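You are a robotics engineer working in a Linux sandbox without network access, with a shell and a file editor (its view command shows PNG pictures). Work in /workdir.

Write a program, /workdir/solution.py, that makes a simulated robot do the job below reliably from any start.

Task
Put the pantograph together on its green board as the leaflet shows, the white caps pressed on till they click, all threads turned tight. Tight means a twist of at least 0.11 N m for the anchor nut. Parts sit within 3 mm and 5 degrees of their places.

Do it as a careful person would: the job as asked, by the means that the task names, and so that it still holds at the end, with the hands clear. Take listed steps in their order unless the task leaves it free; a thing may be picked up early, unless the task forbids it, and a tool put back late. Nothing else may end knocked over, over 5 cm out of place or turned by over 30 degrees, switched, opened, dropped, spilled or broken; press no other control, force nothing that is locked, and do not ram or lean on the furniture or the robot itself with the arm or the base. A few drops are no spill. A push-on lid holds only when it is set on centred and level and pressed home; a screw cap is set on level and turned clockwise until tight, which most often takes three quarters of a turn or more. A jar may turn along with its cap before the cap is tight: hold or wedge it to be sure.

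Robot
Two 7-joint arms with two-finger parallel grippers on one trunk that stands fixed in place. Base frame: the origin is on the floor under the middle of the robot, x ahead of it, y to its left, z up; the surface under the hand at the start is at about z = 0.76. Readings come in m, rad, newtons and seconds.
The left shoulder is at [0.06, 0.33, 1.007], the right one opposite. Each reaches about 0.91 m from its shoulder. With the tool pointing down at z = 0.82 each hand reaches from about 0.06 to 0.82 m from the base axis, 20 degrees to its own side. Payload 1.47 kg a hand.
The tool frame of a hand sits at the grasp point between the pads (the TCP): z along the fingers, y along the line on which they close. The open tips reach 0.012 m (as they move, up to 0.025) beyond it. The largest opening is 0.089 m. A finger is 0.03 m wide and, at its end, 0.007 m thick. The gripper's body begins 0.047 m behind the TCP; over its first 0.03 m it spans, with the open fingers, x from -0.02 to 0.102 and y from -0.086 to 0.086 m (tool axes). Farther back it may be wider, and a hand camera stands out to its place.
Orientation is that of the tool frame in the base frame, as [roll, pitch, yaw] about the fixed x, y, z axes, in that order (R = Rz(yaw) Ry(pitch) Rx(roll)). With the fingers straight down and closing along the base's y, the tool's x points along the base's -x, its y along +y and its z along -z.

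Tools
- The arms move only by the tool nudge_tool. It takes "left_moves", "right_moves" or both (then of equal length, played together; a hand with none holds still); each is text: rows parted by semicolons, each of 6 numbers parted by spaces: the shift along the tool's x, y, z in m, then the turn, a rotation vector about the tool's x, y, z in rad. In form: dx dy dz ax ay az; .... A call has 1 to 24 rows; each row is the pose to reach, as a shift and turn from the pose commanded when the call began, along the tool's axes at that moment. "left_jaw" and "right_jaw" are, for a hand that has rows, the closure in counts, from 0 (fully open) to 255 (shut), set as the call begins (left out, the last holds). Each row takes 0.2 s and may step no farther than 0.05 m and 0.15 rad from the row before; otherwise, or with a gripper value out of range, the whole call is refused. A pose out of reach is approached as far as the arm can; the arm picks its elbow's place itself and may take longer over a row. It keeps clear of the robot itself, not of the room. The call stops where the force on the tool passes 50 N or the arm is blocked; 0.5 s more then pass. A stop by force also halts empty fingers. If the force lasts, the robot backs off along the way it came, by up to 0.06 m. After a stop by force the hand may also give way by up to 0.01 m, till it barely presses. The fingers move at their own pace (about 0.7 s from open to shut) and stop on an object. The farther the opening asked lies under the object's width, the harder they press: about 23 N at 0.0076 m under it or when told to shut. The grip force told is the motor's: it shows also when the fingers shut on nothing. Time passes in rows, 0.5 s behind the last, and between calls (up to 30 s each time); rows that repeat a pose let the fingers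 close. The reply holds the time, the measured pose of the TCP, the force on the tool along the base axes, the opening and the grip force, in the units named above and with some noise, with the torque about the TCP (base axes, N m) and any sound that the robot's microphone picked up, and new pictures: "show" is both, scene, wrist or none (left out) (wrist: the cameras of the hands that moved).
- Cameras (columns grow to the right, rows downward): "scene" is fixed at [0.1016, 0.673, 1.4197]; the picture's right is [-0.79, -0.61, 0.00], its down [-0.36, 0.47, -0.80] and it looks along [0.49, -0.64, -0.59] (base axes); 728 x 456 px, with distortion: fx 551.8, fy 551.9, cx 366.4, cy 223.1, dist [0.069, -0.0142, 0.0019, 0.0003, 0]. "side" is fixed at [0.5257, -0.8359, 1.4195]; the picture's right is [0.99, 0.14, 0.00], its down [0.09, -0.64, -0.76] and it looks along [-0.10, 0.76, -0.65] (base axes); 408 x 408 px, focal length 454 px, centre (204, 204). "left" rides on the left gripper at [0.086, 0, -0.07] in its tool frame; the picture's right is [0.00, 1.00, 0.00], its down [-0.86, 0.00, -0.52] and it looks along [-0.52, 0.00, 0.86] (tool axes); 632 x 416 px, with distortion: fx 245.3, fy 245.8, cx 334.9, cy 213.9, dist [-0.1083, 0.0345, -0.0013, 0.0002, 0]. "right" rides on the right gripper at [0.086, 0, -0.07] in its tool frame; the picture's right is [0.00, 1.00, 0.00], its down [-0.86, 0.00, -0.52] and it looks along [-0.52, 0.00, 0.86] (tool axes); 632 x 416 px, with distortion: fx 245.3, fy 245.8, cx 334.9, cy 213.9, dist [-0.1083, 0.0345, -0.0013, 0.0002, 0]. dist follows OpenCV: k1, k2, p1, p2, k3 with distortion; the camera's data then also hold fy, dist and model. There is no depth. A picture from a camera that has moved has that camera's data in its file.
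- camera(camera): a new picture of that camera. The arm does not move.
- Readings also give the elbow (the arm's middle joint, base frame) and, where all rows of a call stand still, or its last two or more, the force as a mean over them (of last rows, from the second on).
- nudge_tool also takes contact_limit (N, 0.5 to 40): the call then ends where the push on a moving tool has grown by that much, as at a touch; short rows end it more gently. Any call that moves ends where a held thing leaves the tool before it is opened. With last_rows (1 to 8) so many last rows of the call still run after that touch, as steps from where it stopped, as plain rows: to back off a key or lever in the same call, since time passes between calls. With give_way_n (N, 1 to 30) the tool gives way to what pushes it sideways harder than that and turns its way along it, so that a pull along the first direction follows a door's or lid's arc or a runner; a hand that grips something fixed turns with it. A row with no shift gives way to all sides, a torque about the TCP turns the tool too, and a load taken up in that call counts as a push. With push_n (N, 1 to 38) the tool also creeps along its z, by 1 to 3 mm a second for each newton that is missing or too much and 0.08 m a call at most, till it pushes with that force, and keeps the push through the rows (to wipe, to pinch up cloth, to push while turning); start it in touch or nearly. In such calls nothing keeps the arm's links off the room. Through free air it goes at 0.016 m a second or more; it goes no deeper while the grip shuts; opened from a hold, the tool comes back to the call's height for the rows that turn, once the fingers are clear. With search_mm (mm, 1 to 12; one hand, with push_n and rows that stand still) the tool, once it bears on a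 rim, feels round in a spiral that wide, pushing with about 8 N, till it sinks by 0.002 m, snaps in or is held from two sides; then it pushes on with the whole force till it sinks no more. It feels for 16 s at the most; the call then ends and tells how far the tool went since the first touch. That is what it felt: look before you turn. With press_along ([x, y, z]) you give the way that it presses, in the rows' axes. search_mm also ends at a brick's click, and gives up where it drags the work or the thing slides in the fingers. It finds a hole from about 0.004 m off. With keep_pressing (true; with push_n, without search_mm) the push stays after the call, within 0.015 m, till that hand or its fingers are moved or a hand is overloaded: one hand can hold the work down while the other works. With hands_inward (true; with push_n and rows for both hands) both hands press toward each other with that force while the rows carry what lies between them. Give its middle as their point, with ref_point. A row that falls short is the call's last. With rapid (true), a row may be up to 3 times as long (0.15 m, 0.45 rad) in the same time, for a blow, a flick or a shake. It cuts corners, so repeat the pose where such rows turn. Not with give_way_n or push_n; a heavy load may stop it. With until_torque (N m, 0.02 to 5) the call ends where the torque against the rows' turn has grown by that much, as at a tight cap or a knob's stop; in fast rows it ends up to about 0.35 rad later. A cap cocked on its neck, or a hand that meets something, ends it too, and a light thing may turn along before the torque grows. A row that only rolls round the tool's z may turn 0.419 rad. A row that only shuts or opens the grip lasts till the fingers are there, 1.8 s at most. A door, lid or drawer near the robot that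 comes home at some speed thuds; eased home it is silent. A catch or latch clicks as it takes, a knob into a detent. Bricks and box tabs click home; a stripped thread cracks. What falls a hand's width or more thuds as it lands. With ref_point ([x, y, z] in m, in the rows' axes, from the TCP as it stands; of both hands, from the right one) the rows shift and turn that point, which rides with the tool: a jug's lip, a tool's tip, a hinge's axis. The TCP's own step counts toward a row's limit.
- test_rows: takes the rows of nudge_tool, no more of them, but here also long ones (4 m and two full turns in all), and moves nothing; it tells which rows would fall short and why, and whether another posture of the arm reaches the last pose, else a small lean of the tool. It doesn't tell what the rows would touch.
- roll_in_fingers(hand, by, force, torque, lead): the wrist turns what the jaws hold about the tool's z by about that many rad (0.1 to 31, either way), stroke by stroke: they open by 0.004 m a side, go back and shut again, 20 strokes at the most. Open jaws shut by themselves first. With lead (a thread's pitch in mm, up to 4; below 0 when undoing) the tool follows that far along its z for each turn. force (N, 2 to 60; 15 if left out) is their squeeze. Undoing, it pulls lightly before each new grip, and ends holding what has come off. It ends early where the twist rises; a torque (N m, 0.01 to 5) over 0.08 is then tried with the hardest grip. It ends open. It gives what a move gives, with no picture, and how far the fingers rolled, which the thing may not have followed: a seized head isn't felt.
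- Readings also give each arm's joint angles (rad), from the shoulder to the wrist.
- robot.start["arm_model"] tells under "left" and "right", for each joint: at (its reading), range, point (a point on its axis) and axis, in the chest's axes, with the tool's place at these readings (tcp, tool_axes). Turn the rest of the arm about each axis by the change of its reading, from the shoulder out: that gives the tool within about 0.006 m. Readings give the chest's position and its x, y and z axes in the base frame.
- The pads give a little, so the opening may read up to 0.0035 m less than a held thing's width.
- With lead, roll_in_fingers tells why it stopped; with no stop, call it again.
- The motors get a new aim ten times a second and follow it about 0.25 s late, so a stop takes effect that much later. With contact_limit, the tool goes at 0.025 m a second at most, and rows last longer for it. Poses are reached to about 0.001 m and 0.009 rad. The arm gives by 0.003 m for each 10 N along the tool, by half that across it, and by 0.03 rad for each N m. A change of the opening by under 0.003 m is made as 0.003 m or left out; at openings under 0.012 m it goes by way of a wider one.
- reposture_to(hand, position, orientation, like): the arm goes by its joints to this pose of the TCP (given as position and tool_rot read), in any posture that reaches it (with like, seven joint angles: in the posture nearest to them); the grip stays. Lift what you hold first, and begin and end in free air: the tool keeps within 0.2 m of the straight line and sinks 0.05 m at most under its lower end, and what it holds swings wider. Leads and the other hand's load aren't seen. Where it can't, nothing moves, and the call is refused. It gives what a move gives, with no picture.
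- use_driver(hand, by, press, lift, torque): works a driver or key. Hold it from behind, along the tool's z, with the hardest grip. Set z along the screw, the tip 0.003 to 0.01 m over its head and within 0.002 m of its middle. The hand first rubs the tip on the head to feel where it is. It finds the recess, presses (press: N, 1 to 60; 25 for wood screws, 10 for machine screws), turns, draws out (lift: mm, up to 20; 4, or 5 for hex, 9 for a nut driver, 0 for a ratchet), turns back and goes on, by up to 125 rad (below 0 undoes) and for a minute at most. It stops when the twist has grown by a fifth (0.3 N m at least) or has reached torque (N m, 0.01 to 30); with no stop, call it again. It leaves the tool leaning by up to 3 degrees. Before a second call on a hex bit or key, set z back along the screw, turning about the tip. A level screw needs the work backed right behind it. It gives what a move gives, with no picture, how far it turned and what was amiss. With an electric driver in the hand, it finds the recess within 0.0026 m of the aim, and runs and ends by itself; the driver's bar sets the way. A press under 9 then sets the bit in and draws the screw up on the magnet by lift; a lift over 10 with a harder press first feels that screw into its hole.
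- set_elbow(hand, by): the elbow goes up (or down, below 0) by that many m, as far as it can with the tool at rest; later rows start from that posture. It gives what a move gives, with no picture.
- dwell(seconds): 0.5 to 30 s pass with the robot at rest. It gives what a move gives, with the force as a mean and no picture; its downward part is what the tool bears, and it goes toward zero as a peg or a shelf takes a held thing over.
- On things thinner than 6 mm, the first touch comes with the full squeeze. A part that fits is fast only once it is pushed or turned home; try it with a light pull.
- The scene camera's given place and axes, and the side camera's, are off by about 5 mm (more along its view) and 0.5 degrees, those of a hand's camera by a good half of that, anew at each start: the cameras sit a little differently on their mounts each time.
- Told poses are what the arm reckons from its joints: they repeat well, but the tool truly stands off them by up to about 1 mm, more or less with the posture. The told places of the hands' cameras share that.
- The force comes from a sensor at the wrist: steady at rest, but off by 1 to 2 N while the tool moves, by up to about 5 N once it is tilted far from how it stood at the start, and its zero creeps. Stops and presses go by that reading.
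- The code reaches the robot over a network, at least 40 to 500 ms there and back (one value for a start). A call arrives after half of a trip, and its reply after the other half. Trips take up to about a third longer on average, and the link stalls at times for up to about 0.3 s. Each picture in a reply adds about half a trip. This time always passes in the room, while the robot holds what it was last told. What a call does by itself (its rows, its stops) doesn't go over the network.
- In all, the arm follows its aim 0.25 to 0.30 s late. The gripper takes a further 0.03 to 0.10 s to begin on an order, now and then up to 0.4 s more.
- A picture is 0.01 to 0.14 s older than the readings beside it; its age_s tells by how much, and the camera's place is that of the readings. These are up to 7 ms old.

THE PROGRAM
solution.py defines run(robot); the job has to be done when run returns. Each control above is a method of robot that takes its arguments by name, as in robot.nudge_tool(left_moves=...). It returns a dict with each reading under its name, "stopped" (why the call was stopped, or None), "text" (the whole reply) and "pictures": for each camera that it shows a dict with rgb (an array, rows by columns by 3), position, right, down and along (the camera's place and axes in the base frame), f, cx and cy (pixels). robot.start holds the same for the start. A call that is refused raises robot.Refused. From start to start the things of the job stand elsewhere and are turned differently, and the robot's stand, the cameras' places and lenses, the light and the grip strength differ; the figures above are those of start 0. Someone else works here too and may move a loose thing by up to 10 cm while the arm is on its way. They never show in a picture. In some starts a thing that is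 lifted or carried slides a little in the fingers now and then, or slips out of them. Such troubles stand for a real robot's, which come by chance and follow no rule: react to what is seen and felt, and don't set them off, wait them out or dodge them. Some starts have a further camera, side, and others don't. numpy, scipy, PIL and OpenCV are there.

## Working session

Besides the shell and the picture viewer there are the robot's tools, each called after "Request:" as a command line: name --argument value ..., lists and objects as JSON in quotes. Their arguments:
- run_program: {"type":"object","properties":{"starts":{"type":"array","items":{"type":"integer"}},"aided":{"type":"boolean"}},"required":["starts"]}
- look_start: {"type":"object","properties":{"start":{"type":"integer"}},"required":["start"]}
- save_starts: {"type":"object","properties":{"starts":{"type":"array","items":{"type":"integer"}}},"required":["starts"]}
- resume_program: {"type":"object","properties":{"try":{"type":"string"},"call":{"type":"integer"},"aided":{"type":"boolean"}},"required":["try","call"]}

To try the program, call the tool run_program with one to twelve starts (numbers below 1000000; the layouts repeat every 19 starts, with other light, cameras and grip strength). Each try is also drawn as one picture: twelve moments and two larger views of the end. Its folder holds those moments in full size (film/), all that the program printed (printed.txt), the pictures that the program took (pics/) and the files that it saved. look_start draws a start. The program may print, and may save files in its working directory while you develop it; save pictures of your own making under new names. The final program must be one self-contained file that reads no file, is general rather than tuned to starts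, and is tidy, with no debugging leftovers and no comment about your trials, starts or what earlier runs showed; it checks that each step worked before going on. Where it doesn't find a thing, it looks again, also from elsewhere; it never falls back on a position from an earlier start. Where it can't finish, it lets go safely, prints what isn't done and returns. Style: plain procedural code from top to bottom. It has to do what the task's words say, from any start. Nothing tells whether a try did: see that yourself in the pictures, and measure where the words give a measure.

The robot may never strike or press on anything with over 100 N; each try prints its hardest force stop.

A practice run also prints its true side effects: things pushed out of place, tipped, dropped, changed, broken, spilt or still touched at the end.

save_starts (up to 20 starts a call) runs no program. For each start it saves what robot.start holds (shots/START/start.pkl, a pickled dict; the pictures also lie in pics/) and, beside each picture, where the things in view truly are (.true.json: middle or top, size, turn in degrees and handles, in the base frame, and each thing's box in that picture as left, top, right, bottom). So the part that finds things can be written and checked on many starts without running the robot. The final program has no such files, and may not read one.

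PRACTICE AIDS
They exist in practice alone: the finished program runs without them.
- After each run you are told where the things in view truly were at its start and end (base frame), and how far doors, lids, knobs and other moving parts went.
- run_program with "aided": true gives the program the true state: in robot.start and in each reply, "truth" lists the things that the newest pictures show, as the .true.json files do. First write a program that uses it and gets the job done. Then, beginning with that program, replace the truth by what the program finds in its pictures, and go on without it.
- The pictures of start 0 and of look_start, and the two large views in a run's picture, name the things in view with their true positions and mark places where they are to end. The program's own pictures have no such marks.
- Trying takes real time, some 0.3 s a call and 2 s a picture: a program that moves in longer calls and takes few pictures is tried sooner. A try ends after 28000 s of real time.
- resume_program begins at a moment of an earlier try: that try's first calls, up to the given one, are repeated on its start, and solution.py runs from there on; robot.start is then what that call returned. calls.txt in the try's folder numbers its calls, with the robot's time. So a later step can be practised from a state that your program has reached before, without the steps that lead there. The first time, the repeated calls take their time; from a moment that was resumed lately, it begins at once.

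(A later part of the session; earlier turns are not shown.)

```bash
cd /workdir && cat build.py dev2.py tmp_stop.py; cd src; cat 00_head.py 10_arm.py
```

```text
import glob,sys
s=''.join(open(f).read() for f in sorted(glob.glob('/workdir/src/*.py')))
open('/workdir/core.py','w').write(s)
for f in sys.argv[1:]: s+='\n\n'+open(f).read()
open('/workdir/solution.py','w').write(s.rstrip()+'\n')
import pickle,time,cProfile,pstats,io
np.set_printoptions(precision=3,suppress=True,linewidth=200)
LOG=[];RAW=[];CALLS=[]
def fmt(x):
    if isinstance(x,(float,np.floating)): return '%.2f'%x
    if isinstance(x,np.ndarray): return str(np.round(x,3 if np.abs(x).max()<1.2 and x.size==3 and abs(x.flat[2]-0.78)<0.05 else 1).tolist()).replace(', ',' ')
    if isinstance(x,list): return '['+' '.join(map(fmt,x))+']'
    return str(x)
def note(*a): print(' '.join(map(fmt,a)),'#%d c%d'%(len(RAW),len(CALLS)))
def keep(tag,x): LOG.append((tag,len(RAW),x))
_last_view=last_view
def last_view(hand):
    v=_last_view(hand)
    p=dict(STATE['reply']['pictures'][hand]); p['rgb']=cv2.imencode('.png',p['rgb'])[1]
    RAW.append(dict(hand=hand,width=v['width'],picture=p,truth=STATE['reply'].get('truth'),t=STATE['reply']['time_s'],board=STATE.get('board'),done=list(STATE['done']),held=STATE['held'] and dict(STATE['held']),call=len(CALLS)))
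    return v
class Proxy:
    def __init__(s,r): s.r=r; s.start=r.start; s.Refused=r.Refused
    def __getattr__(s,n):
        def f(**k):
            rep=getattr(s.r,n)(**k)
            CALLS.append((n,k,{a:b for a,b in rep.items() if a not in('pictures','truth')},dict(STATE['aim'])))
            return rep
        return f
_run=run
PROFILE=True
def run(robot):
    t=time.process_time(); w=time.time(); pr=cProfile.Profile(time.process_time) if PROFILE else None
    try:
        if pr: pr.enable()
        _run(Proxy(robot))
    finally:
        if pr:
            pr.disable(); s=io.StringIO(); pstats.Stats(pr,stream=s).sort_stats('cumulative').print_stats(70); open('prof.txt','w').write(s.getvalue())
        print('cpu',round(time.process_time()-t),'wall',round(time.time()-w),'sim',STATE['reply']['time_s'],'pictures',len(RAW),'calls',len(CALLS))
        pickle.dump((LOG,RAW,{k:v for k,v in STATE.items() if k not in('robot','reply')},CALLS),open('log.pkl','wb'))
SETBACKS=[]
_survey=survey
def survey():
    SETBACKS.append(1)
    if len(SETBACKS)>3: raise SystemError('too many surveys')
    return _survey()
"""Put the pantograph together on its board, in the order of the leaflet.

Each hand first calibrates its camera on the board. Every part is then looked for,
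stood upright if need be, carried to its place, fitted by sight and touch, and checked.
Lengths are in metres and angles in radians, in the robot's base frame.
"""
from functools import lru_cache
from itertools import product

import cv2
import numpy as np
from scipy import ndimage
from scipy.spatial.transform import Rotation

MM = 0.001
UP = np.array([0.0, 0.0, 1.0])
HANDS = ("left", "right")
OTHER = {"left": "right", "right": "left"}

# The board, in its own frame: the origin in the middle of its top, x towards the lettering.
BOARD_HALF = np.array([110, 160]) * MM
BOARD_THICK = 12 * MM
MAT_THICK = 6 * MM
TABLE_Z = 0.76
LEVELS = TABLE_Z + np.array([0, MAT_THICK, BOARD_THICK])
SPOTS = {name: np.array([x, y, 0]) * MM for name, (x, y) in {
    "anchor": (-77, 130), "left": (3, 65), "top": (83, 0),
    "right": (3, -65), "tracer": (-77, 0), "boss": (-77, -130)}.items()}
RECESSES = ("left", "top", "right", "tracer")
RECESS_RADIUS = 11.65 * MM
RECESS_DEPTH = 5 * MM
POST_RADIUS = 11.3 * MM
ANCHOR_HEIGHT = 9.5 * MM
BOSS_HEIGHT = 14.7 * MM
POSTS = {"anchor": [(0, 9 * MM, 11 * MM), (9 * MM, 25 * MM, 2.4 * MM)], "boss": [(0, 14 * MM, 11 * MM)]}

# The leaflet's steps in order: the part, the spots it goes on, and the height of its middle.
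STEPS = {"foot left": ("foot", ["left"], 2), "foot top": ("foot", ["top"], 2),
         "foot right": ("foot", ["right"], 2), "foot tracer": ("tracer", ["tracer"], 2),
         "arm 1": ("long", ["anchor", "left", "top"], 11.5), "arm 2": ("short", ["tracer", "right"], 11.5),
         "arm 3": ("long", ["boss", "right", "top"], 16.7), "arm 4": ("short", ["tracer", "left"], 16.7),
         "cap left": ("cap", ["left"], 25.7), "cap top": ("cap", ["top"], 25.7),
         "cap right": ("cap", ["right"], 25.7), "cap tracer": ("cap", ["tracer"], 25.7),
         "nut": ("nut", ["anchor"], 22.5), "holder": ("holder", ["boss"], 27.1), "ring": ("ring", ["boss"], 40.6)}

# The hand, in the tool frame.
CAMERA_AT = np.array([0.086, 0.0, -0.07])
CAMERA_AXES = np.array([[0, 1, 0], [-0.85599, 0, -0.51699], [-0.51699, 0, 0.85599]])
FULL_OPENING = 0.0888

STATE = {}
note = keep = lambda *a: None  #D


class Setback(Exception):
    """A step did not go as planned; the text says how."""


class Shortfall(Setback):
    """A hand did not get to a pose."""


# ---------------------------------------------------------------- geometry

def dot(a, b):
    return np.einsum("...k,...k->...", a, b)


def cross(a, b):
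    return np.stack([a[..., i] * b[..., j] - a[..., j] * b[..., i] for i, j in ((1, 2), (2, 0), (0, 1))], -1)


def length(vectors):
    return np.sqrt(dot(vectors, vectors))


def unit(vectors):
    return vectors / (length(vectors)[..., None] + 1e-12)


def turn(vector):
    return cv2.Rodrigues(np.asarray(vector, float))[0]


def turn_of(matrix):
    return Rotation.from_matrix(matrix).as_rotvec()


def nearest_turn(matrix):
    u, _, vt = np.linalg.svd(matrix)
    return u @ vt


def swing(a, b):
    """The shortest rotation vector that takes the direction a to b."""
    axis = cross(a, b)
    return unit(axis) * np.arctan2(length(axis), a @ b)


def flat(angle):
    return np.stack([np.cos(angle), np.sin(angle), np.zeros_like(angle, float)], -1)


def bearing(vector):
    return np.arctan2(vector[..., 1], vector[..., 0])


def wrap(angle):
    return (angle + np.pi) % (2 * np.pi) - np.pi


def tool_axes(heading, lean=0.0):
    """Fingers down, camera side towards the heading; a lean swings the fingers that way."""
    return turn(UP * heading) @ turn([0, -lean, 0]) @ np.diag([1.0, -1.0, -1.0])


def compose(outer, inner):
    """A pose is a place and a matrix of axes. This is the inner pose, carried by the outer one."""
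    return outer[0] + outer[1] @ inner[0], outer[1] @ inner[1]


def invert(pose):
    return -pose[0] @ pose[1], pose[1].T


def box_corners(box):
    return np.array([[x, y, z] for x in box[0] for y in box[1] for z in box[2]])


def robust_step(rows, wanted, weights, prior_rows, prior_wanted, scale):
    """Reweighted least squares; also returns which equations are met, and the normal matrix."""
    step = np.zeros(rows.shape[1])
    for _ in range(4):
        trust = weights ** 2 / (1 + ((wanted - rows @ step) * weights / scale) ** 2)
        normal = (rows.T * trust) @ rows + prior_rows.T @ prior_rows
        step = np.linalg.solve(normal, (rows.T * trust) @ wanted + prior_rows.T @ prior_wanted)
    return step, np.abs(wanted - rows @ step) * weights < 2 * scale, normal


# ---------------------------------------------------------------- the arms

def read_arm(start, hand):
    model = start["arm_model"][hand]
    chest = np.array(start["chest position"], float)
    axes = np.array(start["chest axes"], float)
    return {"at": np.array(model["at"]), "range": np.array(model["range"]),
            "points": np.array(model["point"]) @ axes + chest,
            "axes": unit(np.array(model["axis"]) @ axes),
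            "tcp": np.array(model["tcp"]) @ axes + chest,
            "tool": nearest_turn((np.array(model["tool_axes"]) @ axes).T)}


def forward(hand, joints):
    """The tool's pose, and a point and the axis of each joint."""
    arm = STATE["arm"][hand]
    rotation, shift, points, axes = np.eye(3), np.zeros(3), [], []
    for point, axis, angle in zip(arm["points"], arm["axes"], joints - arm["at"]):
        points.append(rotation @ point + shift)
        axes.append(rotation @ axis)
        step = turn(axes[-1] * angle)
        rotation, shift = step @ rotation, step @ (shift - points[-1]) + points[-1]
    return rotation @ arm["tcp"] + shift, rotation @ arm["tool"], np.array(points), np.array(axes)


def inverse(hand, place, axes, joints):
    """Joint angles near the given ones for a pose, and by how much it is missed."""
    for _ in range(25):
        tcp, tool, points, spins = forward(hand, joints)
        miss = np.r_[place - tcp, 0.3 * cv2.Rodrigues(axes @ tool.T)[0].ravel()]
        if length(miss) < 2e-4:
            break
        jacobian = np.r_[cross(spins, tcp - points).T, 0.3 * spins.T]
        step = jacobian.T @ np.linalg.solve(jacobian @ jacobian.T + 2e-4 * np.eye(6), miss)
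        joints = joints + step * min(1.0, 0.5 / np.abs(step).max())
    return joints, length(miss)


def shoulder(hand):
    return STATE["arm"][hand]["points"][0]


def outward(hand, place):
    return bearing(place - shoulder(hand))


def posture(hand, place, axes):
    """The elbow-up joint angles for a pose, or None if the arm is not comfortable there."""
    arm = STATE["arm"][hand]
    heading = outward(hand, place - 0.25 * axes[:, 2])
    side = arm["axes"][0][2]
    seed = np.array([side * heading, 0.4, 0, 1.6, 0, 1.1, -side * wrap(bearing(axes[:, 0]) - heading)])
    joints, miss = inverse(hand, place, axes, seed)
    joints[6] = wrap(joints[6])
    inside = np.all((joints > arm["range"][:, 0] + 0.25) & (joints < arm["range"][:, 1] - 0.25))
    return joints if miss < MM and inside and joints[3] > 0.62 and joints[5] > 0.2 else None


def reading(hand, name):
    return np.array(STATE["reply"][f"{hand}_{name}"], float)


def tool_pose(hand):
    return reading(hand, "position"), Rotation.from_euler("xyz", reading(hand, "tool_rot")).as_matrix()


def opening(hand):
    return float(reading(hand, "grip_width"))


def jaw_counts(width):
    widths = [0.0, 0.0076, 0.016, 0.0229, 0.0328, 0.0441, 0.0668, FULL_OPENING]
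    return int(round(np.interp(width, widths, [255, 230, 210, 190, 160, 128, 64, 0])))


def tip_reach(width):
    """How far the fingertips stand beyond the TCP; they move on an arc."""
    return np.sqrt(0.055 ** 2 - (0.03547 - (FULL_OPENING - width) / 2) ** 2) - 0.03004


def forget_aim(hand, count=1):
    STATE["aim"][hand] = (*tool_pose(hand), count)


def send(hand, poses, width=None, **options):
    """One call through a list of poses. The commanded pose, which the rows start from,
    is not told, so it is kept as a running mean of where the tool lands when it is free."""
    start, frame, count = STATE["aim"][hand]
    rows = [np.r_[(place - start) @ frame, turn_of(frame.T @ axes)] for place, axes in poses]
    options[f"{hand}_moves"] = "; ".join(" ".join(f"{v:.5f}" for v in row) for row in rows)
    if width is not None:
        options[f"{hand}_jaw"] = jaw_counts(width)
    reply = STATE["reply"] = STATE["robot"].nudge_tool(**options)
    STATE["clicks"] += "snap" in reply["text"] or "click" in reply["text"]
    (place, axes), (landed, landed_axes) = poses[-1], tool_pose(hand)
    off, twist = landed - place, turn_of(landed_axes @ axes.T)
    free = length(reading(hand, "wrist_force") - STATE["tare"][hand]) < 2.5
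    if "push_n" in options or count == 0:
        forget_aim(hand, int(free and length(rows[-1][:3]) > 0.02))
    elif reply["stopped"]:
        forget_aim(hand)
    elif length(off) > 12 * MM or length(twist) > 0.08:
        forget_aim(hand)
        raise Shortfall(f"the {hand} hand fell short of a pose")
    else:
        moved, turned = free and length(rows[-1][:3]) > 3 * MM, free and length(rows[-1][3:]) > 0.03
        gain = 1 / (count + 1)
        STATE["aim"][hand] = (place + off * gain * moved, turn(twist * gain * turned) @ axes,
                              min(count + moved, 7))
    if "held thing" in (reply["stopped"] or ""):
        STATE["held"] = None
        raise Setback(f"a part slipped out of the {hand} hand")
    if reply["stopped"] and "contact_limit" not in options:
        raise Setback(f"the {hand} hand was stopped: {reply['stopped']}")
    return reply


def path_to(hand, place, axes, step=0.04):
    """Poses on a straight line; the wrist rolls the way that keeps off its end stop."""
    start, frame, _ = STATE["aim"][hand]
    tip = swing(frame[:, 2], axes[:, 2])
    roll = turn_of((turn(tip) @ frame).T @ axes)[2]

    def between(share):
        return start + (place - start) * share, turn(tip * share) @ frame @ turn(UP * roll * share)

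    if length(place - start) > 0.03 or abs(roll) > 0.2:
        joints = reading(hand, "joint angles")
        for share in np.linspace(0.2, 1, 5):
            joints = inverse(hand, *between(share), joints)[0]
        _, tool, _, spins = forward(hand, joints)
        roll += (wrap(joints[6]) - joints[6]) * np.sign(spins[6] @ tool[:, 2])
    count = int(max(length(place - start) / step, np.hypot(length(tip), roll) / 0.14)) + 1
    return [between((k + 1) / count) for k in range(count)]


def follow(hand, poses, width=None, settle=0, **options):
    """Go through any number of poses; a picture, if asked for, is taken at the last."""
    poses = poses + poses[-1:] * settle
    while True:
        batch, poses = poses[:22], poses[22:]
        reply = send(hand, batch, width, **{k: v for k, v in options.items() if k != "show" or not poses})
        if reply["stopped"] or not poses:
            return reply


def move(hand, place, axes=None, step=0.04, **options):
    """A straight move that must not meet anything, unless it is given a contact limit."""
    axes = STATE["aim"][hand][1] if axes is None else axes
    return follow(hand, path_to(hand, place, axes, step), **options)


def rise(hand, by, **options):
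    return move(hand, STATE["aim"][hand][0] + UP * by, step=0.008, **options)


def feel_down(hand, place, axes, force, step=2 * MM):
    """Go straight down on a place until the tool is there or is pushed back. Tells whether it was."""
    heights = np.arange(0, max(STATE["aim"][hand][0][2] - place[2], step) - step / 2, step)[::-1]
    poses = [(place + UP * height, axes) for height in heights]
    return bool(follow(hand, poses, settle=2, contact_limit=force)["stopped"])


def hold_still(hand, rows=2, width=None, **options):
    return send(hand, [STATE["aim"][hand][:2]] * rows, width, **options)


def tare(hand):
    """Take the force of a hand at rest in free air as its zero."""
    STATE["tare"][hand] = reading(hand, "wrist_force")
```

```bash
cd /workdir/src && cat 20_camera.py 25_colour.py 30_board.py 50_parts.py
```

```text
# ---------------------------------------------------------------- pictures

def finger_boxes(width):
    """Boxes round the fingers and their links, in the tool frame."""
    half, tip = width / 2, tip_reach(width)
    right = [((-0.015, 0.015), (half, half + 0.007), (tip - 0.04, tip)),
             ((-0.009, 0.009), (half, half + 0.012), (tip - 0.04, tip - 0.004)),
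             ((-0.017, 0.017), (half - 0.002, half + 0.022), (tip - 0.065, tip - 0.033)),
             ((-0.017, 0.017), (0.012, half * 0.6 + 0.06), (-0.08, tip - 0.05))]
    return right + [(x, (-y[1], -y[0]), z) for x, y, z in right]


def make_view(picture, hand=None, width=FULL_OPENING):
    """A picture with its camera; for a hand's camera also the tool's pose and the fingers' mask."""
    rgb = picture["rgb"].astype(np.float32)
    view = {"hand": hand, "rgb": cv2.GaussianBlur(rgb, (0, 0), 0.7),
            "focal": np.array([picture["f"], picture.get("fy", picture["f"])]),
            "centre": np.array([picture["cx"], picture["cy"]]),
            "dist": np.array(picture.get("dist", np.zeros(5)), float),
            "told": (np.array(picture["position"], float),
                     nearest_turn(np.array([picture[k] for k in ("right", "down", "along")], float))),
            "width": width}
    view["place"], view["axes"] = view["told"]
    view["clear"] = np.ones(rgb.shape[:2], np.uint8)
    if hand:
        view["tool_axes"] = view["axes"].T @ CAMERA_AXES
        view["tool"] = view["place"] - view["tool_axes"] @ CAMERA_AT
        apply_mount(view)
    return view


def apply_mount(view):
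    """Correct a hand's camera by the measured error of its mount."""
    mount, (place, axes) = STATE["mount"][view["hand"]], view["told"]
    view["place"], view["axes"] = place + mount[:3] @ axes, turn(-mount[3:]) @ axes
    view["clear"] = np.ones_like(view["clear"])
    for box in finger_boxes(view["width"]) + [((-0.03, 0.037), (-0.06, 0.06), (-0.075, -0.047))]:
        corners = box_corners(box)
        edges = np.linspace(corners[:, None], corners[None], 5).reshape(-1, 3)
        pixels, ahead = project(view, view["tool"] + edges @ view["tool_axes"].T)
        cv2.fillConvexPoly(view["clear"], cv2.convexHull(pixels[ahead].round().astype(np.int32)), 0)
    view["clear"] = cv2.erode(view["clear"], np.ones((3, 3), np.uint8))


def project(view, points):
    """Pixels of points, and which of the points lie in the lens's field."""
    local = (points - view["place"]) @ view["axes"].T
    depth = np.maximum(local[..., 2], 1e-3)
    x, y = np.clip(local[..., 0] / depth, -3, 3), np.clip(local[..., 1] / depth, -3, 3)
    k1, k2, p1, p2, k3 = view["dist"]
    r2 = x * x + y * y
    gain = 1 + r2 * (k1 + r2 * (k2 + r2 * k3))
    pixels = np.stack([x * gain + 2 * p1 * x * y + p2 * (r2 + 2 * x * x),
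                       y * gain + 2 * p2 * x * y + p1 * (r2 + 2 * y * y)], -1)
    return pixels * view["focal"] + view["centre"], (local[..., 2] > 0.01) & (r2 < 4)


def sample(image, pixels, method=cv2.INTER_LINEAR):
    """The image's values at any array of pixels; zero outside."""
    count = pixels.size // 2
    grid = np.zeros((-(-max(count, 1) // 1024) * 1024, 2), np.float32)
    grid[:count] = pixels.reshape(-1, 2)
    values = cv2.remap(image, grid.reshape(-1, 1024, 2), None, method)
    return values.reshape(-1, *image.shape[2:])[:count].reshape(*pixels.shape[:-1], *image.shape[2:])


def seen_at(view, image, points):
    """The image's values at points of the room, and which points the camera has in sight."""
    pixels, ahead = project(view, points)
    return sample(image, pixels), ahead & (sample(view["clear"], pixels, cv2.INTER_NEAREST) > 0)


def plane_grid(middle, half, z, cell):
    xs, ys = (np.arange(m - h, m + h, cell) for m, h in zip(middle[:2], np.broadcast_to(half, 2)))
    return np.stack([*np.meshgrid(xs, ys, indexing="ij"), np.full((len(xs), len(ys)), z)], -1)


def across_contour(view, points, tangents, outwards, reach):
    """Search lines across a contour, in half-pixel steps. Returns their pixels, the direction
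    in the room that they follow, the size of a pixel there, and which lines are in sight."""
    normals = unit(cross(tangents, points - view["place"]))
    normals *= np.where(dot(normals, outwards) < 0, -1, 1)[..., None]
    pixels, ahead = project(view, points)
    step = project(view, points + normals * 0.1 * MM)[0] - pixels
    size = 0.1 * MM / (length(step) + 1e-9)
    lines = pixels[..., None, :] + unit(step)[..., None, :] * np.arange(-reach, reach + 0.1, 0.5)[:, None]
    middle = 2 * reach
    clear = sample(view["clear"], lines[..., [middle - 4, middle, middle + 4], :], cv2.INTER_NEAREST)
    return lines, normals, size, ahead & clear.all(-1)


def peak(scores):
    """Where each row of scores is highest, in pixels from its middle, and how high."""
    index = scores[..., 1:-1].argmax(-1)[..., None] + 1
    before, top, after = (np.take_along_axis(scores, index + k, -1)[..., 0] for k in (-1, 0, 1))
    fine = np.clip(0.5 * (before - after) / np.minimum(before - 2 * top + after, -1e-6), -1, 1)
    return (index[..., 0] + fine - (scores.shape[-1] - 1) / 2) / 2, top


def find_edges(view, contour, reach):
    """Match a contour to the picture. Each of its points names the colour step it shows, from
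    inside to outside. Returns points, normals, offsets along them, pixel sizes and which count."""
    points, tangents, outwards, colours = contour
    lines, normals, size, in_sight = across_contour(view, points, tangents, outwards, reach + 1)
    values = np.einsum("nkc,nc->nk", sample(view["rgb"], lines, cv2.INTER_CUBIC), colours)
    offset, strength = peak(values[:, 2:] - values[:, :-2])
    keep = in_sight & (size < 1.6 * MM)
    found = (strength > 3) & (np.abs(offset) < reach)
    return points[keep], normals[keep], (offset * size)[keep], size[keep], found[keep]


def circle_contour(centre, radius, colour, count=28):
    out = flat(np.linspace(0, 2 * np.pi, count, endpoint=False))
    return centre + radius * out, cross(UP, out), out, np.tile(colour, (count, 1))


def line_contour(a, b, out, colour, count):
    points = np.linspace(a, b, count)
    return points, *(np.tile(v, (count, 1)) for v in (unit(b - a), out, colour))


def join(contours):
    return tuple(np.concatenate(column) for column in zip(*contours))


def only(contour, keep):
    return tuple(column[keep] for column in contour)


def placed(contour, origin, axes):
    points, tangents, outwards, colours = contour
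    return origin + points @ axes.T, tangents @ axes.T, outwards @ axes.T, colours


def last_view(hand):
    return make_view(STATE["reply"]["pictures"][hand], hand, opening(hand))


def look(hand):
    """Come to rest and take a picture with this hand's camera."""
    hold_still(hand, 3, show="wrist")
    return last_view(hand)


# ---------------------------------------------------------------- colours

# Ranges of log(red / green), log(blue / green), log(blue / red) and log(green), each taken
# against the colour of the board, so that the light and the camera's cast drop out.
ANY = (-9, 9)
PALETTE = {"mat": ((-0.15, 0.22), (0.12, 0.6), (0.04, 9), ANY),
           "board": ((-0.2, 0.15), (-0.25, 0.1), ANY, ANY),
           "grey": ((0.15, 0.48), (-0.08, 0.35), (-0.42, 0.03), ANY),
           "black": ((0.15, 0.48), (-0.08, 0.35), (-0.42, 0.03), (-9, 0.2)),
           "white": ((0.15, 0.48), (-0.08, 0.35), (-0.42, 0.05), (0.05, 9)),
           "red": ((0.62, 9), (-0.15, 0.4), ANY, ANY),
           "yellow": ((0.28, 0.68), (-9, -0.33), ANY, ANY),
           "lattice": ((0.72, 9), (-9, -0.3), ANY, ANY),
           "wood": ((0.42, 0.68), (-0.55, -0.1), ANY, ANY)}
COLOUR_OF = {"foot": "black", "tracer": "red", "cap": "white", "ring": "white", "nut": "yellow",
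             "holder": "yellow", "long": "wood", "short": "wood"}


def colour_map(view, colour):
    """How well each pixel of a hand camera's view has that colour, from 0 to 1."""
    if colour not in view:
        red, green, blue = cv2.split(np.log(view["rgb"] + 6) - STATE["tint"][view["hand"]])
        inside = [np.minimum(value - low, high - value) * sharpness for value, (low, high), sharpness
                  in zip((red - green, blue - green, blue - red, green), PALETTE[colour], (14, 14, 14, 5))]
        view[colour] = np.clip(np.min(inside, 0) + 0.5, 0, 1)
    return view[colour]


def colour_votes(views, colour, points):
    """The mean of a colour at points of the room, over the views that have them in sight."""
    total, count = 0.0, 0.3
    for view in views:
        value, in_sight = seen_at(view, colour_map(view, colour), points)
        total, count = total + value * in_sight, count + in_sight
    return (total / count).astype(np.float32)


def measure_tint(views):
    grid = board_point(plane_grid([0, 0], BOARD_HALF - 0.01, 0, 5 * MM))
    colours = [rgb[in_sight] for rgb, in_sight in (seen_at(view, view["rgb"], grid) for view in views)]
    STATE["tint"][views[0]["hand"]] = np.log(np.percentile(np.concatenate(colours), 60, axis=0) + 6).astype(np.float32)


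# ---------------------------------------------------------------- the board

BRIGHTER = np.ones(3) / np.sqrt(3)
# A step from the board to the cloth that neither shade on the board nor the cloth's pattern shows.
TO_CLOTH = np.array([0.88, -0.41, -0.23])


def greenness(rgb):
    logs = np.log(rgb + 8)
    return ((logs[..., 1] - logs[..., 0] > 0.17) & (logs[..., 1] - logs[..., 2] > 0.06)
            & (logs[..., 1] - logs[..., 2] < 0.55)).astype(np.float32)


def board_point(local):
    origin, axes = STATE["board"]
    return origin + np.asarray(local) @ axes.T


def on_board(points):
    origin, axes = STATE["board"]
    return (np.asarray(points) - origin) @ axes


def local_seat(step):
    """The pose, in the board's frame, of the part that this step fits."""
    _, spots, height = STEPS[step]
    first, last = SPOTS[spots[0]], SPOTS[spots[-1]]
    return (first + last) / 2 + UP * height * MM, turn(UP * bearing(last - first))


def seat(step):
    origin, axes = local_seat(step)
    return board_point(origin), STATE["board"][1] @ axes


def board_contour(view):
    """The edges of the board, its posts, its empty recesses and its arms that face this camera."""
    eye, done, parts = on_board(view["place"]), STATE["done"], []
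    for axis in (0, 1):
        for side in (-1, 1):
            out, along = np.eye(3)[axis] * side, np.eye(3)[1 - axis] * (BOARD_HALF[1 - axis] - 3 * MM)
            middle = out * BOARD_HALF[axis] - UP * BOARD_THICK * (eye @ out > BOARD_HALF[axis])
            parts.append(line_contour(middle - along, middle + along, out, TO_CLOTH, 50))
    if "arm 1" not in done:
        parts.append(circle_contour(SPOTS["anchor"] + UP * ANCHOR_HEIGHT, POST_RADIUS, [-0.8, -0.5, 0.2]))
    if "arm 3" not in done:
        parts.append(circle_contour(SPOTS["boss"] + UP * BOSS_HEIGHT, POST_RADIUS, -BRIGHTER))
    for name in RECESSES:
        if f"foot {name}" not in done:
            rim = circle_contour(SPOTS[name], RECESS_RADIUS, BRIGHTER, 40)
            parts.append(only(rim, dot(unit(rim[0] - eye), rim[2]) > 0.12))
    for step in done:
        if STEPS[step][0] in ARM_HOLES:
            origin, axes = local_seat(step)
            edges = placed(arm_contour(STEPS[step][0], (eye - origin) @ axes), origin, axes)
            nearest = np.min([length((edges[0] - spot)[:, :2]) for spot in SPOTS.values()], 0)
            parts.append(only(edges, nearest > 13 * MM))
    return placed(join(parts), *STATE["board"])


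def best_rectangle(evidence, cell, half, rim):
    """Where a rectangle best covers the evidence, with none on a rim round it: score, cell and yaw."""
    size = np.arange(-int((length(half) + rim) / cell), int((length(half) + rim) / cell) + 1) * cell
    around = np.stack(np.meshgrid(size, size, [0], indexing="ij"), -1)[:, :, 0]
    best = (-np.inf, None, None)
    for yaw in np.arange(-np.pi / 2, np.pi / 2, 0.04):
        beyond = (np.abs(around @ turn(UP * yaw))[..., :2] - half).max(-1)
        inside, outside = beyond < 0, (beyond >= 0) & (beyond < rim)
        mask = (inside / inside.sum() - 0.7 * outside / outside.sum()).astype(np.float32)
        scores = cv2.filter2D(evidence, -1, mask, borderType=cv2.BORDER_CONSTANT)
        index = np.unravel_index(scores.argmax(), scores.shape)
        best = max(best, (scores[index], index, yaw), key=lambda entry: entry[0])
    return best


def spot_board(views):
    """A rough pose of the board, from the green that the views show on its plane."""
    grid = plane_grid([0.58, 0.0], [0.42, 0.6], TABLE_Z + BOARD_THICK, 4 * MM)
    total, count = 0.0, 0.3
    for view in views:
        green, in_sight = seen_at(view, greenness(view["rgb"]), grid)
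        total, count = total + green * in_sight, count + in_sight
    evidence = ((total - 0.4 * (count - 0.3)) / count).astype(np.float32)
    score, index, yaw = best_rectangle(evidence, 4 * MM, BOARD_HALF, 0.02)
    if score < 0.15:
        raise Setback("the board is not in sight")
    STATE["board"] = grid[index], turn(UP * yaw)


def orient_board(views):
    """Of the two ways round, take the one with the white boss and the brass post in place."""
    origin, axes = STATE["board"]
    disc = circle_contour(np.zeros(3), 7 * MM, BRIGHTER)[0]
    scores = []
    for way in (axes, axes @ turn(UP * np.pi)):
        green = [np.zeros(1)]
        for name, height in (("anchor", ANCHOR_HEIGHT), ("boss", BOSS_HEIGHT)):
            for view in views:
                rgb, in_sight = seen_at(view, view["rgb"], origin + (SPOTS[name] + UP * height + disc) @ way.T)
                green.append(greenness(rgb)[in_sight] - 0.5)
        scores.append((np.concatenate(green).sum(), way))
    STATE["board"] = origin, min(scores, key=lambda entry: entry[0])[1]


def fit_board(views, reaches=(5, 3, 2), mount=False):
    """Refine the board's pose on its edges and, if asked, the mount of the views' camera too.
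    Returns the share of edges found and how well the worst direction is pinned down."""
    hand = views[0]["hand"]
    loose = 1e-6 if not mount else 1.0
    spread = np.array([0.02, 0.02, 1e-6 if mount else 0.5 * MM, 0.0015, 0.0015, 0.1,
                       *[0.01 * loose] * 3, *[0.01 * loose] * 3])
    for reach in reaches:
        origin, axes = STATE["board"]
        rows, wanted, weights, expected = [], [], [], 0
        for view in views:
            points, normals, offsets, size, found = find_edges(view, board_contour(view), reach)
            own = -np.c_[normals @ view["axes"].T, cross(points - view["place"], normals) @ view["axes"].T]
            rows.append(np.c_[normals, cross(points - origin, normals), own * mount][found])
            wanted.append(offsets[found])
            weights.append(1 / (0.6 * size[found]))
            expected += len(found)
        drift = np.r_[0, 0, origin[2] - TABLE_Z - BOARD_THICK, swing(UP, axes[:, 2])[:2], np.zeros(7)]
        step, met, normal = robust_step(np.concatenate(rows), np.concatenate(wanted), np.concatenate(weights),
                                        np.diag(1 / spread), -drift / spread, 0.35 * reach)
        STATE["board"] = origin + step[:3], turn(step[3:6]) @ axes
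        if mount:
            STATE["mount"][hand] = STATE["mount"][hand] + step[6:]
            for view in views:
                apply_mount(view)
    doubt = np.sqrt(np.diag(np.linalg.inv(normal)))
    return met.sum() / max(expected, 60), max(doubt[0], doubt[1], 0.1 * doubt[5])


# ---------------------------------------------------------------- the shapes of the small parts

# Each is a stack of cylinders (from, to, radius) up its axis, from the middle of the widest one.
SHAPES = {kind: np.array(stack) * MM for kind, stack in {
    "foot": [(-7, 7, 11), (7, 25, 2.4)],
    "tracer": [(-7, 7, 11), (7, 25, 2.4)],
    "cap": [(-6.5, 6.5, 9)],
    "nut": [(-3.5, 3.5, 11), (-8.5, -3.5, 6)],
    "ring": [(-5.5, 5.5, 13)],
    "holder": [(-8, 8, 7), (-19, -8, 2.4), (-22.5, -19, 1.8), (-25, -22.5, 0.6), (8, 23, 2.8)]}.items()}
BORES = {"cap": [(-6.5 * MM, 2.4 * MM)], "nut": [(-8.5 * MM, 2.2 * MM), (3.5 * MM, 2.2 * MM)],
         "ring": [(-5.5 * MM, 2.7 * MM), (5.5 * MM, 2.7 * MM)]}
ARM_HOLES = {"long": np.linspace(-103.1, 103.1, 7) * MM, "short": np.linspace(-51.55, 51.55, 3) * MM}
ARM_HALF = {"long": np.array([113.1, 8, 2.5]) * MM, "short": np.array([61.55, 8, 2.5]) * MM}


def ray_hits(shape, points, rays, nearest):
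    """Whether rays, in a part's own frame, pass through it beyond that distance."""
    a = rays[..., 0] ** 2 + rays[..., 1] ** 2 + 1e-12
    b = points[..., 0] * rays[..., 0] + points[..., 1] * rays[..., 1]
    c = points[..., 0] ** 2 + points[..., 1] ** 2
    climb = np.where(np.abs(rays[..., 2]) < 1e-9, 1e-9, rays[..., 2])
    hit = False
    for low, high, radius in shape:
        root = np.sqrt(np.maximum(b * b - a * (c - radius ** 2), 0))
        ends = (low - points[..., 2]) / climb, (high - points[..., 2]) / climb
        enter = np.maximum(np.maximum((-b - root) / a, np.minimum(*ends)), nearest)
        hit = hit | (np.minimum((-b + root) / a, np.maximum(*ends)) > enter)
    return hit


def part_contour(kind, base, axis, eye, spacing=1.5 * MM):
    """The edges of a part seen from the eye, for one pose or an array of poses.
    Returns points, tangents, outward directions, which are in sight and which are outline."""
    shape = SHAPES[kind]
    along = dot(eye - base, axis)[..., None]
    towards = eye - base - along * axis
    across = length(towards)[..., None]
    frame = np.stack([unit(towards), cross(axis, unit(towards)), axis], -2)
    zero = 0 * across
    rims = [(z, radius, side) for low, high, radius in shape for z, side in ((low, -1), (high, 1))
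            if not any(z in other[:2] and other[2] > radius for other in shape)]
    pieces = []
    for z, radius, side in rims + [(z, radius, 0) for z, radius in BORES.get(kind, [])]:
        count = int(2 * np.pi * radius / spacing / 2) * 2 + 2
        out = flat(zero + (np.arange(count) + 0.5) * 2 * np.pi / count)
        pieces.append((radius * out + UP * z, cross(UP, out), out + UP * side))
    for low, high, radius in shape:
        heights = np.arange(low + spacing / 2, high, spacing)
        for side in (-1, 1):
            out = flat(side * np.arccos(np.minimum(radius / (across + 1e-9), 1)) + 0 * heights)
            pieces.append((radius * out + UP * heights[:, None], UP + 0 * out, out))
    points, tangents, outwards = (np.concatenate(column, -2) for column in zip(*pieces))
    rays = unit(np.stack([across, zero, along], -1) - points)
    normals = unit(cross(tangents, rays))
    normals *= np.where(dot(normals, outwards) < 0, -1, 1)[..., None]
    visible = ~ray_hits(shape, points + 0.02 * MM * outwards, rays, 0.2 * MM)
    outline = visible & ~ray_hits(shape, points + 0.7 * MM * normals, rays, -1.0)
    return base[..., None, :] + points @ frame, tangents @ frame, normals @ frame, visible, outline


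def find_any_edges(view, points, tangents, outwards, reach):
    """Like find_edges, for edges whose colours aren't known; the nearer of two equal ones wins."""
    lines, normals, size, in_sight = across_contour(view, points, tangents, outwards, reach + 1)
    values = np.maximum(sample(view["rgb"], lines, cv2.INTER_CUBIC), 1)
    steps, light_steps = (length(v[:, 2:] - v[:, :-2]) for v in (values, values ** 1.9))
    away = np.linspace(-1, 1, steps.shape[1])
    summit = light_steps >= ndimage.maximum_filter1d(light_steps, 3, axis=1)
    index = (np.sqrt(steps) * summit * (1 - 0.6 * away ** 2))[:, 1:-1].argmax(1) + 1
    offset, _ = peak(light_steps * (np.abs(np.arange(steps.shape[1]) - index[:, None]) <= 1))
    strength = steps[np.arange(len(index)), index]
    trust = np.clip(strength / 12, 0, 1) * (strength > 3) * (np.abs(offset) < reach)
    return points[in_sight], normals[in_sight], (offset * size)[in_sight], size[in_sight], trust[in_sight]


def arm_contour(kind, eye):
    """The outline and the holes of a wooden arm, in its own frame like the eye."""
    half, parts = ARM_HALF[kind], []
    for run, first, second in ((0, 1, 2), (1, 2, 0), (2, 0, 1)):
        along = np.eye(3)[run] * (half[run] - 1.5 * MM)
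        for a, b in product((-1, 1), repeat=2):
            out = a * np.eye(3)[first] + b * np.eye(3)[second]
            if (a * eye[first] > half[first]) != (b * eye[second] > half[second]):
                parts.append(line_contour(out * half - along, out * half + along, out, [-0.8, 0.25, 0.35],
                                          (32, 8, 2)[run]))
    for x in ARM_HOLES[kind]:
        hole = np.array([x, 0, half[2] * np.sign(eye[2])])
        if abs(unit(eye - hole)[2]) > 0.25:
            parts.append(circle_contour(hole, 2.75 * MM, [0.75, 0.65, 0], 14))
    return join(parts)


def edges_of(kind, pose, view, reach, floor=0.0):
    """A part's edges matched to a view, but for those that are sunk under the floor."""
    origin, axes = pose
    if kind in ARM_HOLES:
        return find_edges(view, placed(arm_contour(kind, (view["place"] - origin) @ axes), *pose), reach)
    points, tangents, outwards, visible, _ = part_contour(kind, origin, axes[:, 2], view["place"], MM)
    visible &= points[:, 2] > floor
    return find_any_edges(view, points[visible], tangents[visible], outwards[visible], reach)


def fit_pose(kind, pose, views, spread, frame=np.eye(3), reaches=(4, 3, 2, 2), floor=0.0):
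    """Refine a part's pose on its edges. The spread tells how far it may be off, along and about
    the frame's axes; a seventh unknown takes up the blur that swells or shrinks an outline.
    Returns the pose and the share of its edges that are in place."""
    origin, axes = pose
    prior = np.eye(7)
    prior[:6, :6] = np.kron(np.eye(2), frame.T)
    prior /= np.r_[spread, 0.3 * MM][:, None]
    for reach in reaches:
        points, normals, offsets, size, trust = join(edges_of(kind, (origin, axes), view, reach, floor)
                                                     for view in views)
        drift = np.r_[origin - pose[0], turn_of(axes @ pose[1].T), 0]
        rows, weights = np.c_[normals, cross(points - origin, normals), np.ones(len(size))], trust / (0.8 * size)
        step, _, _ = robust_step(rows, offsets, weights, prior, -prior @ drift, 0.5 * reach)
        origin, axes = origin + step[:3], turn(step[3:6]) @ axes
    in_place = trust / (1 + ((offsets - rows @ step) / size) ** 2)
    return (origin, axes), in_place.sum() / max(len(trust), 30)
```

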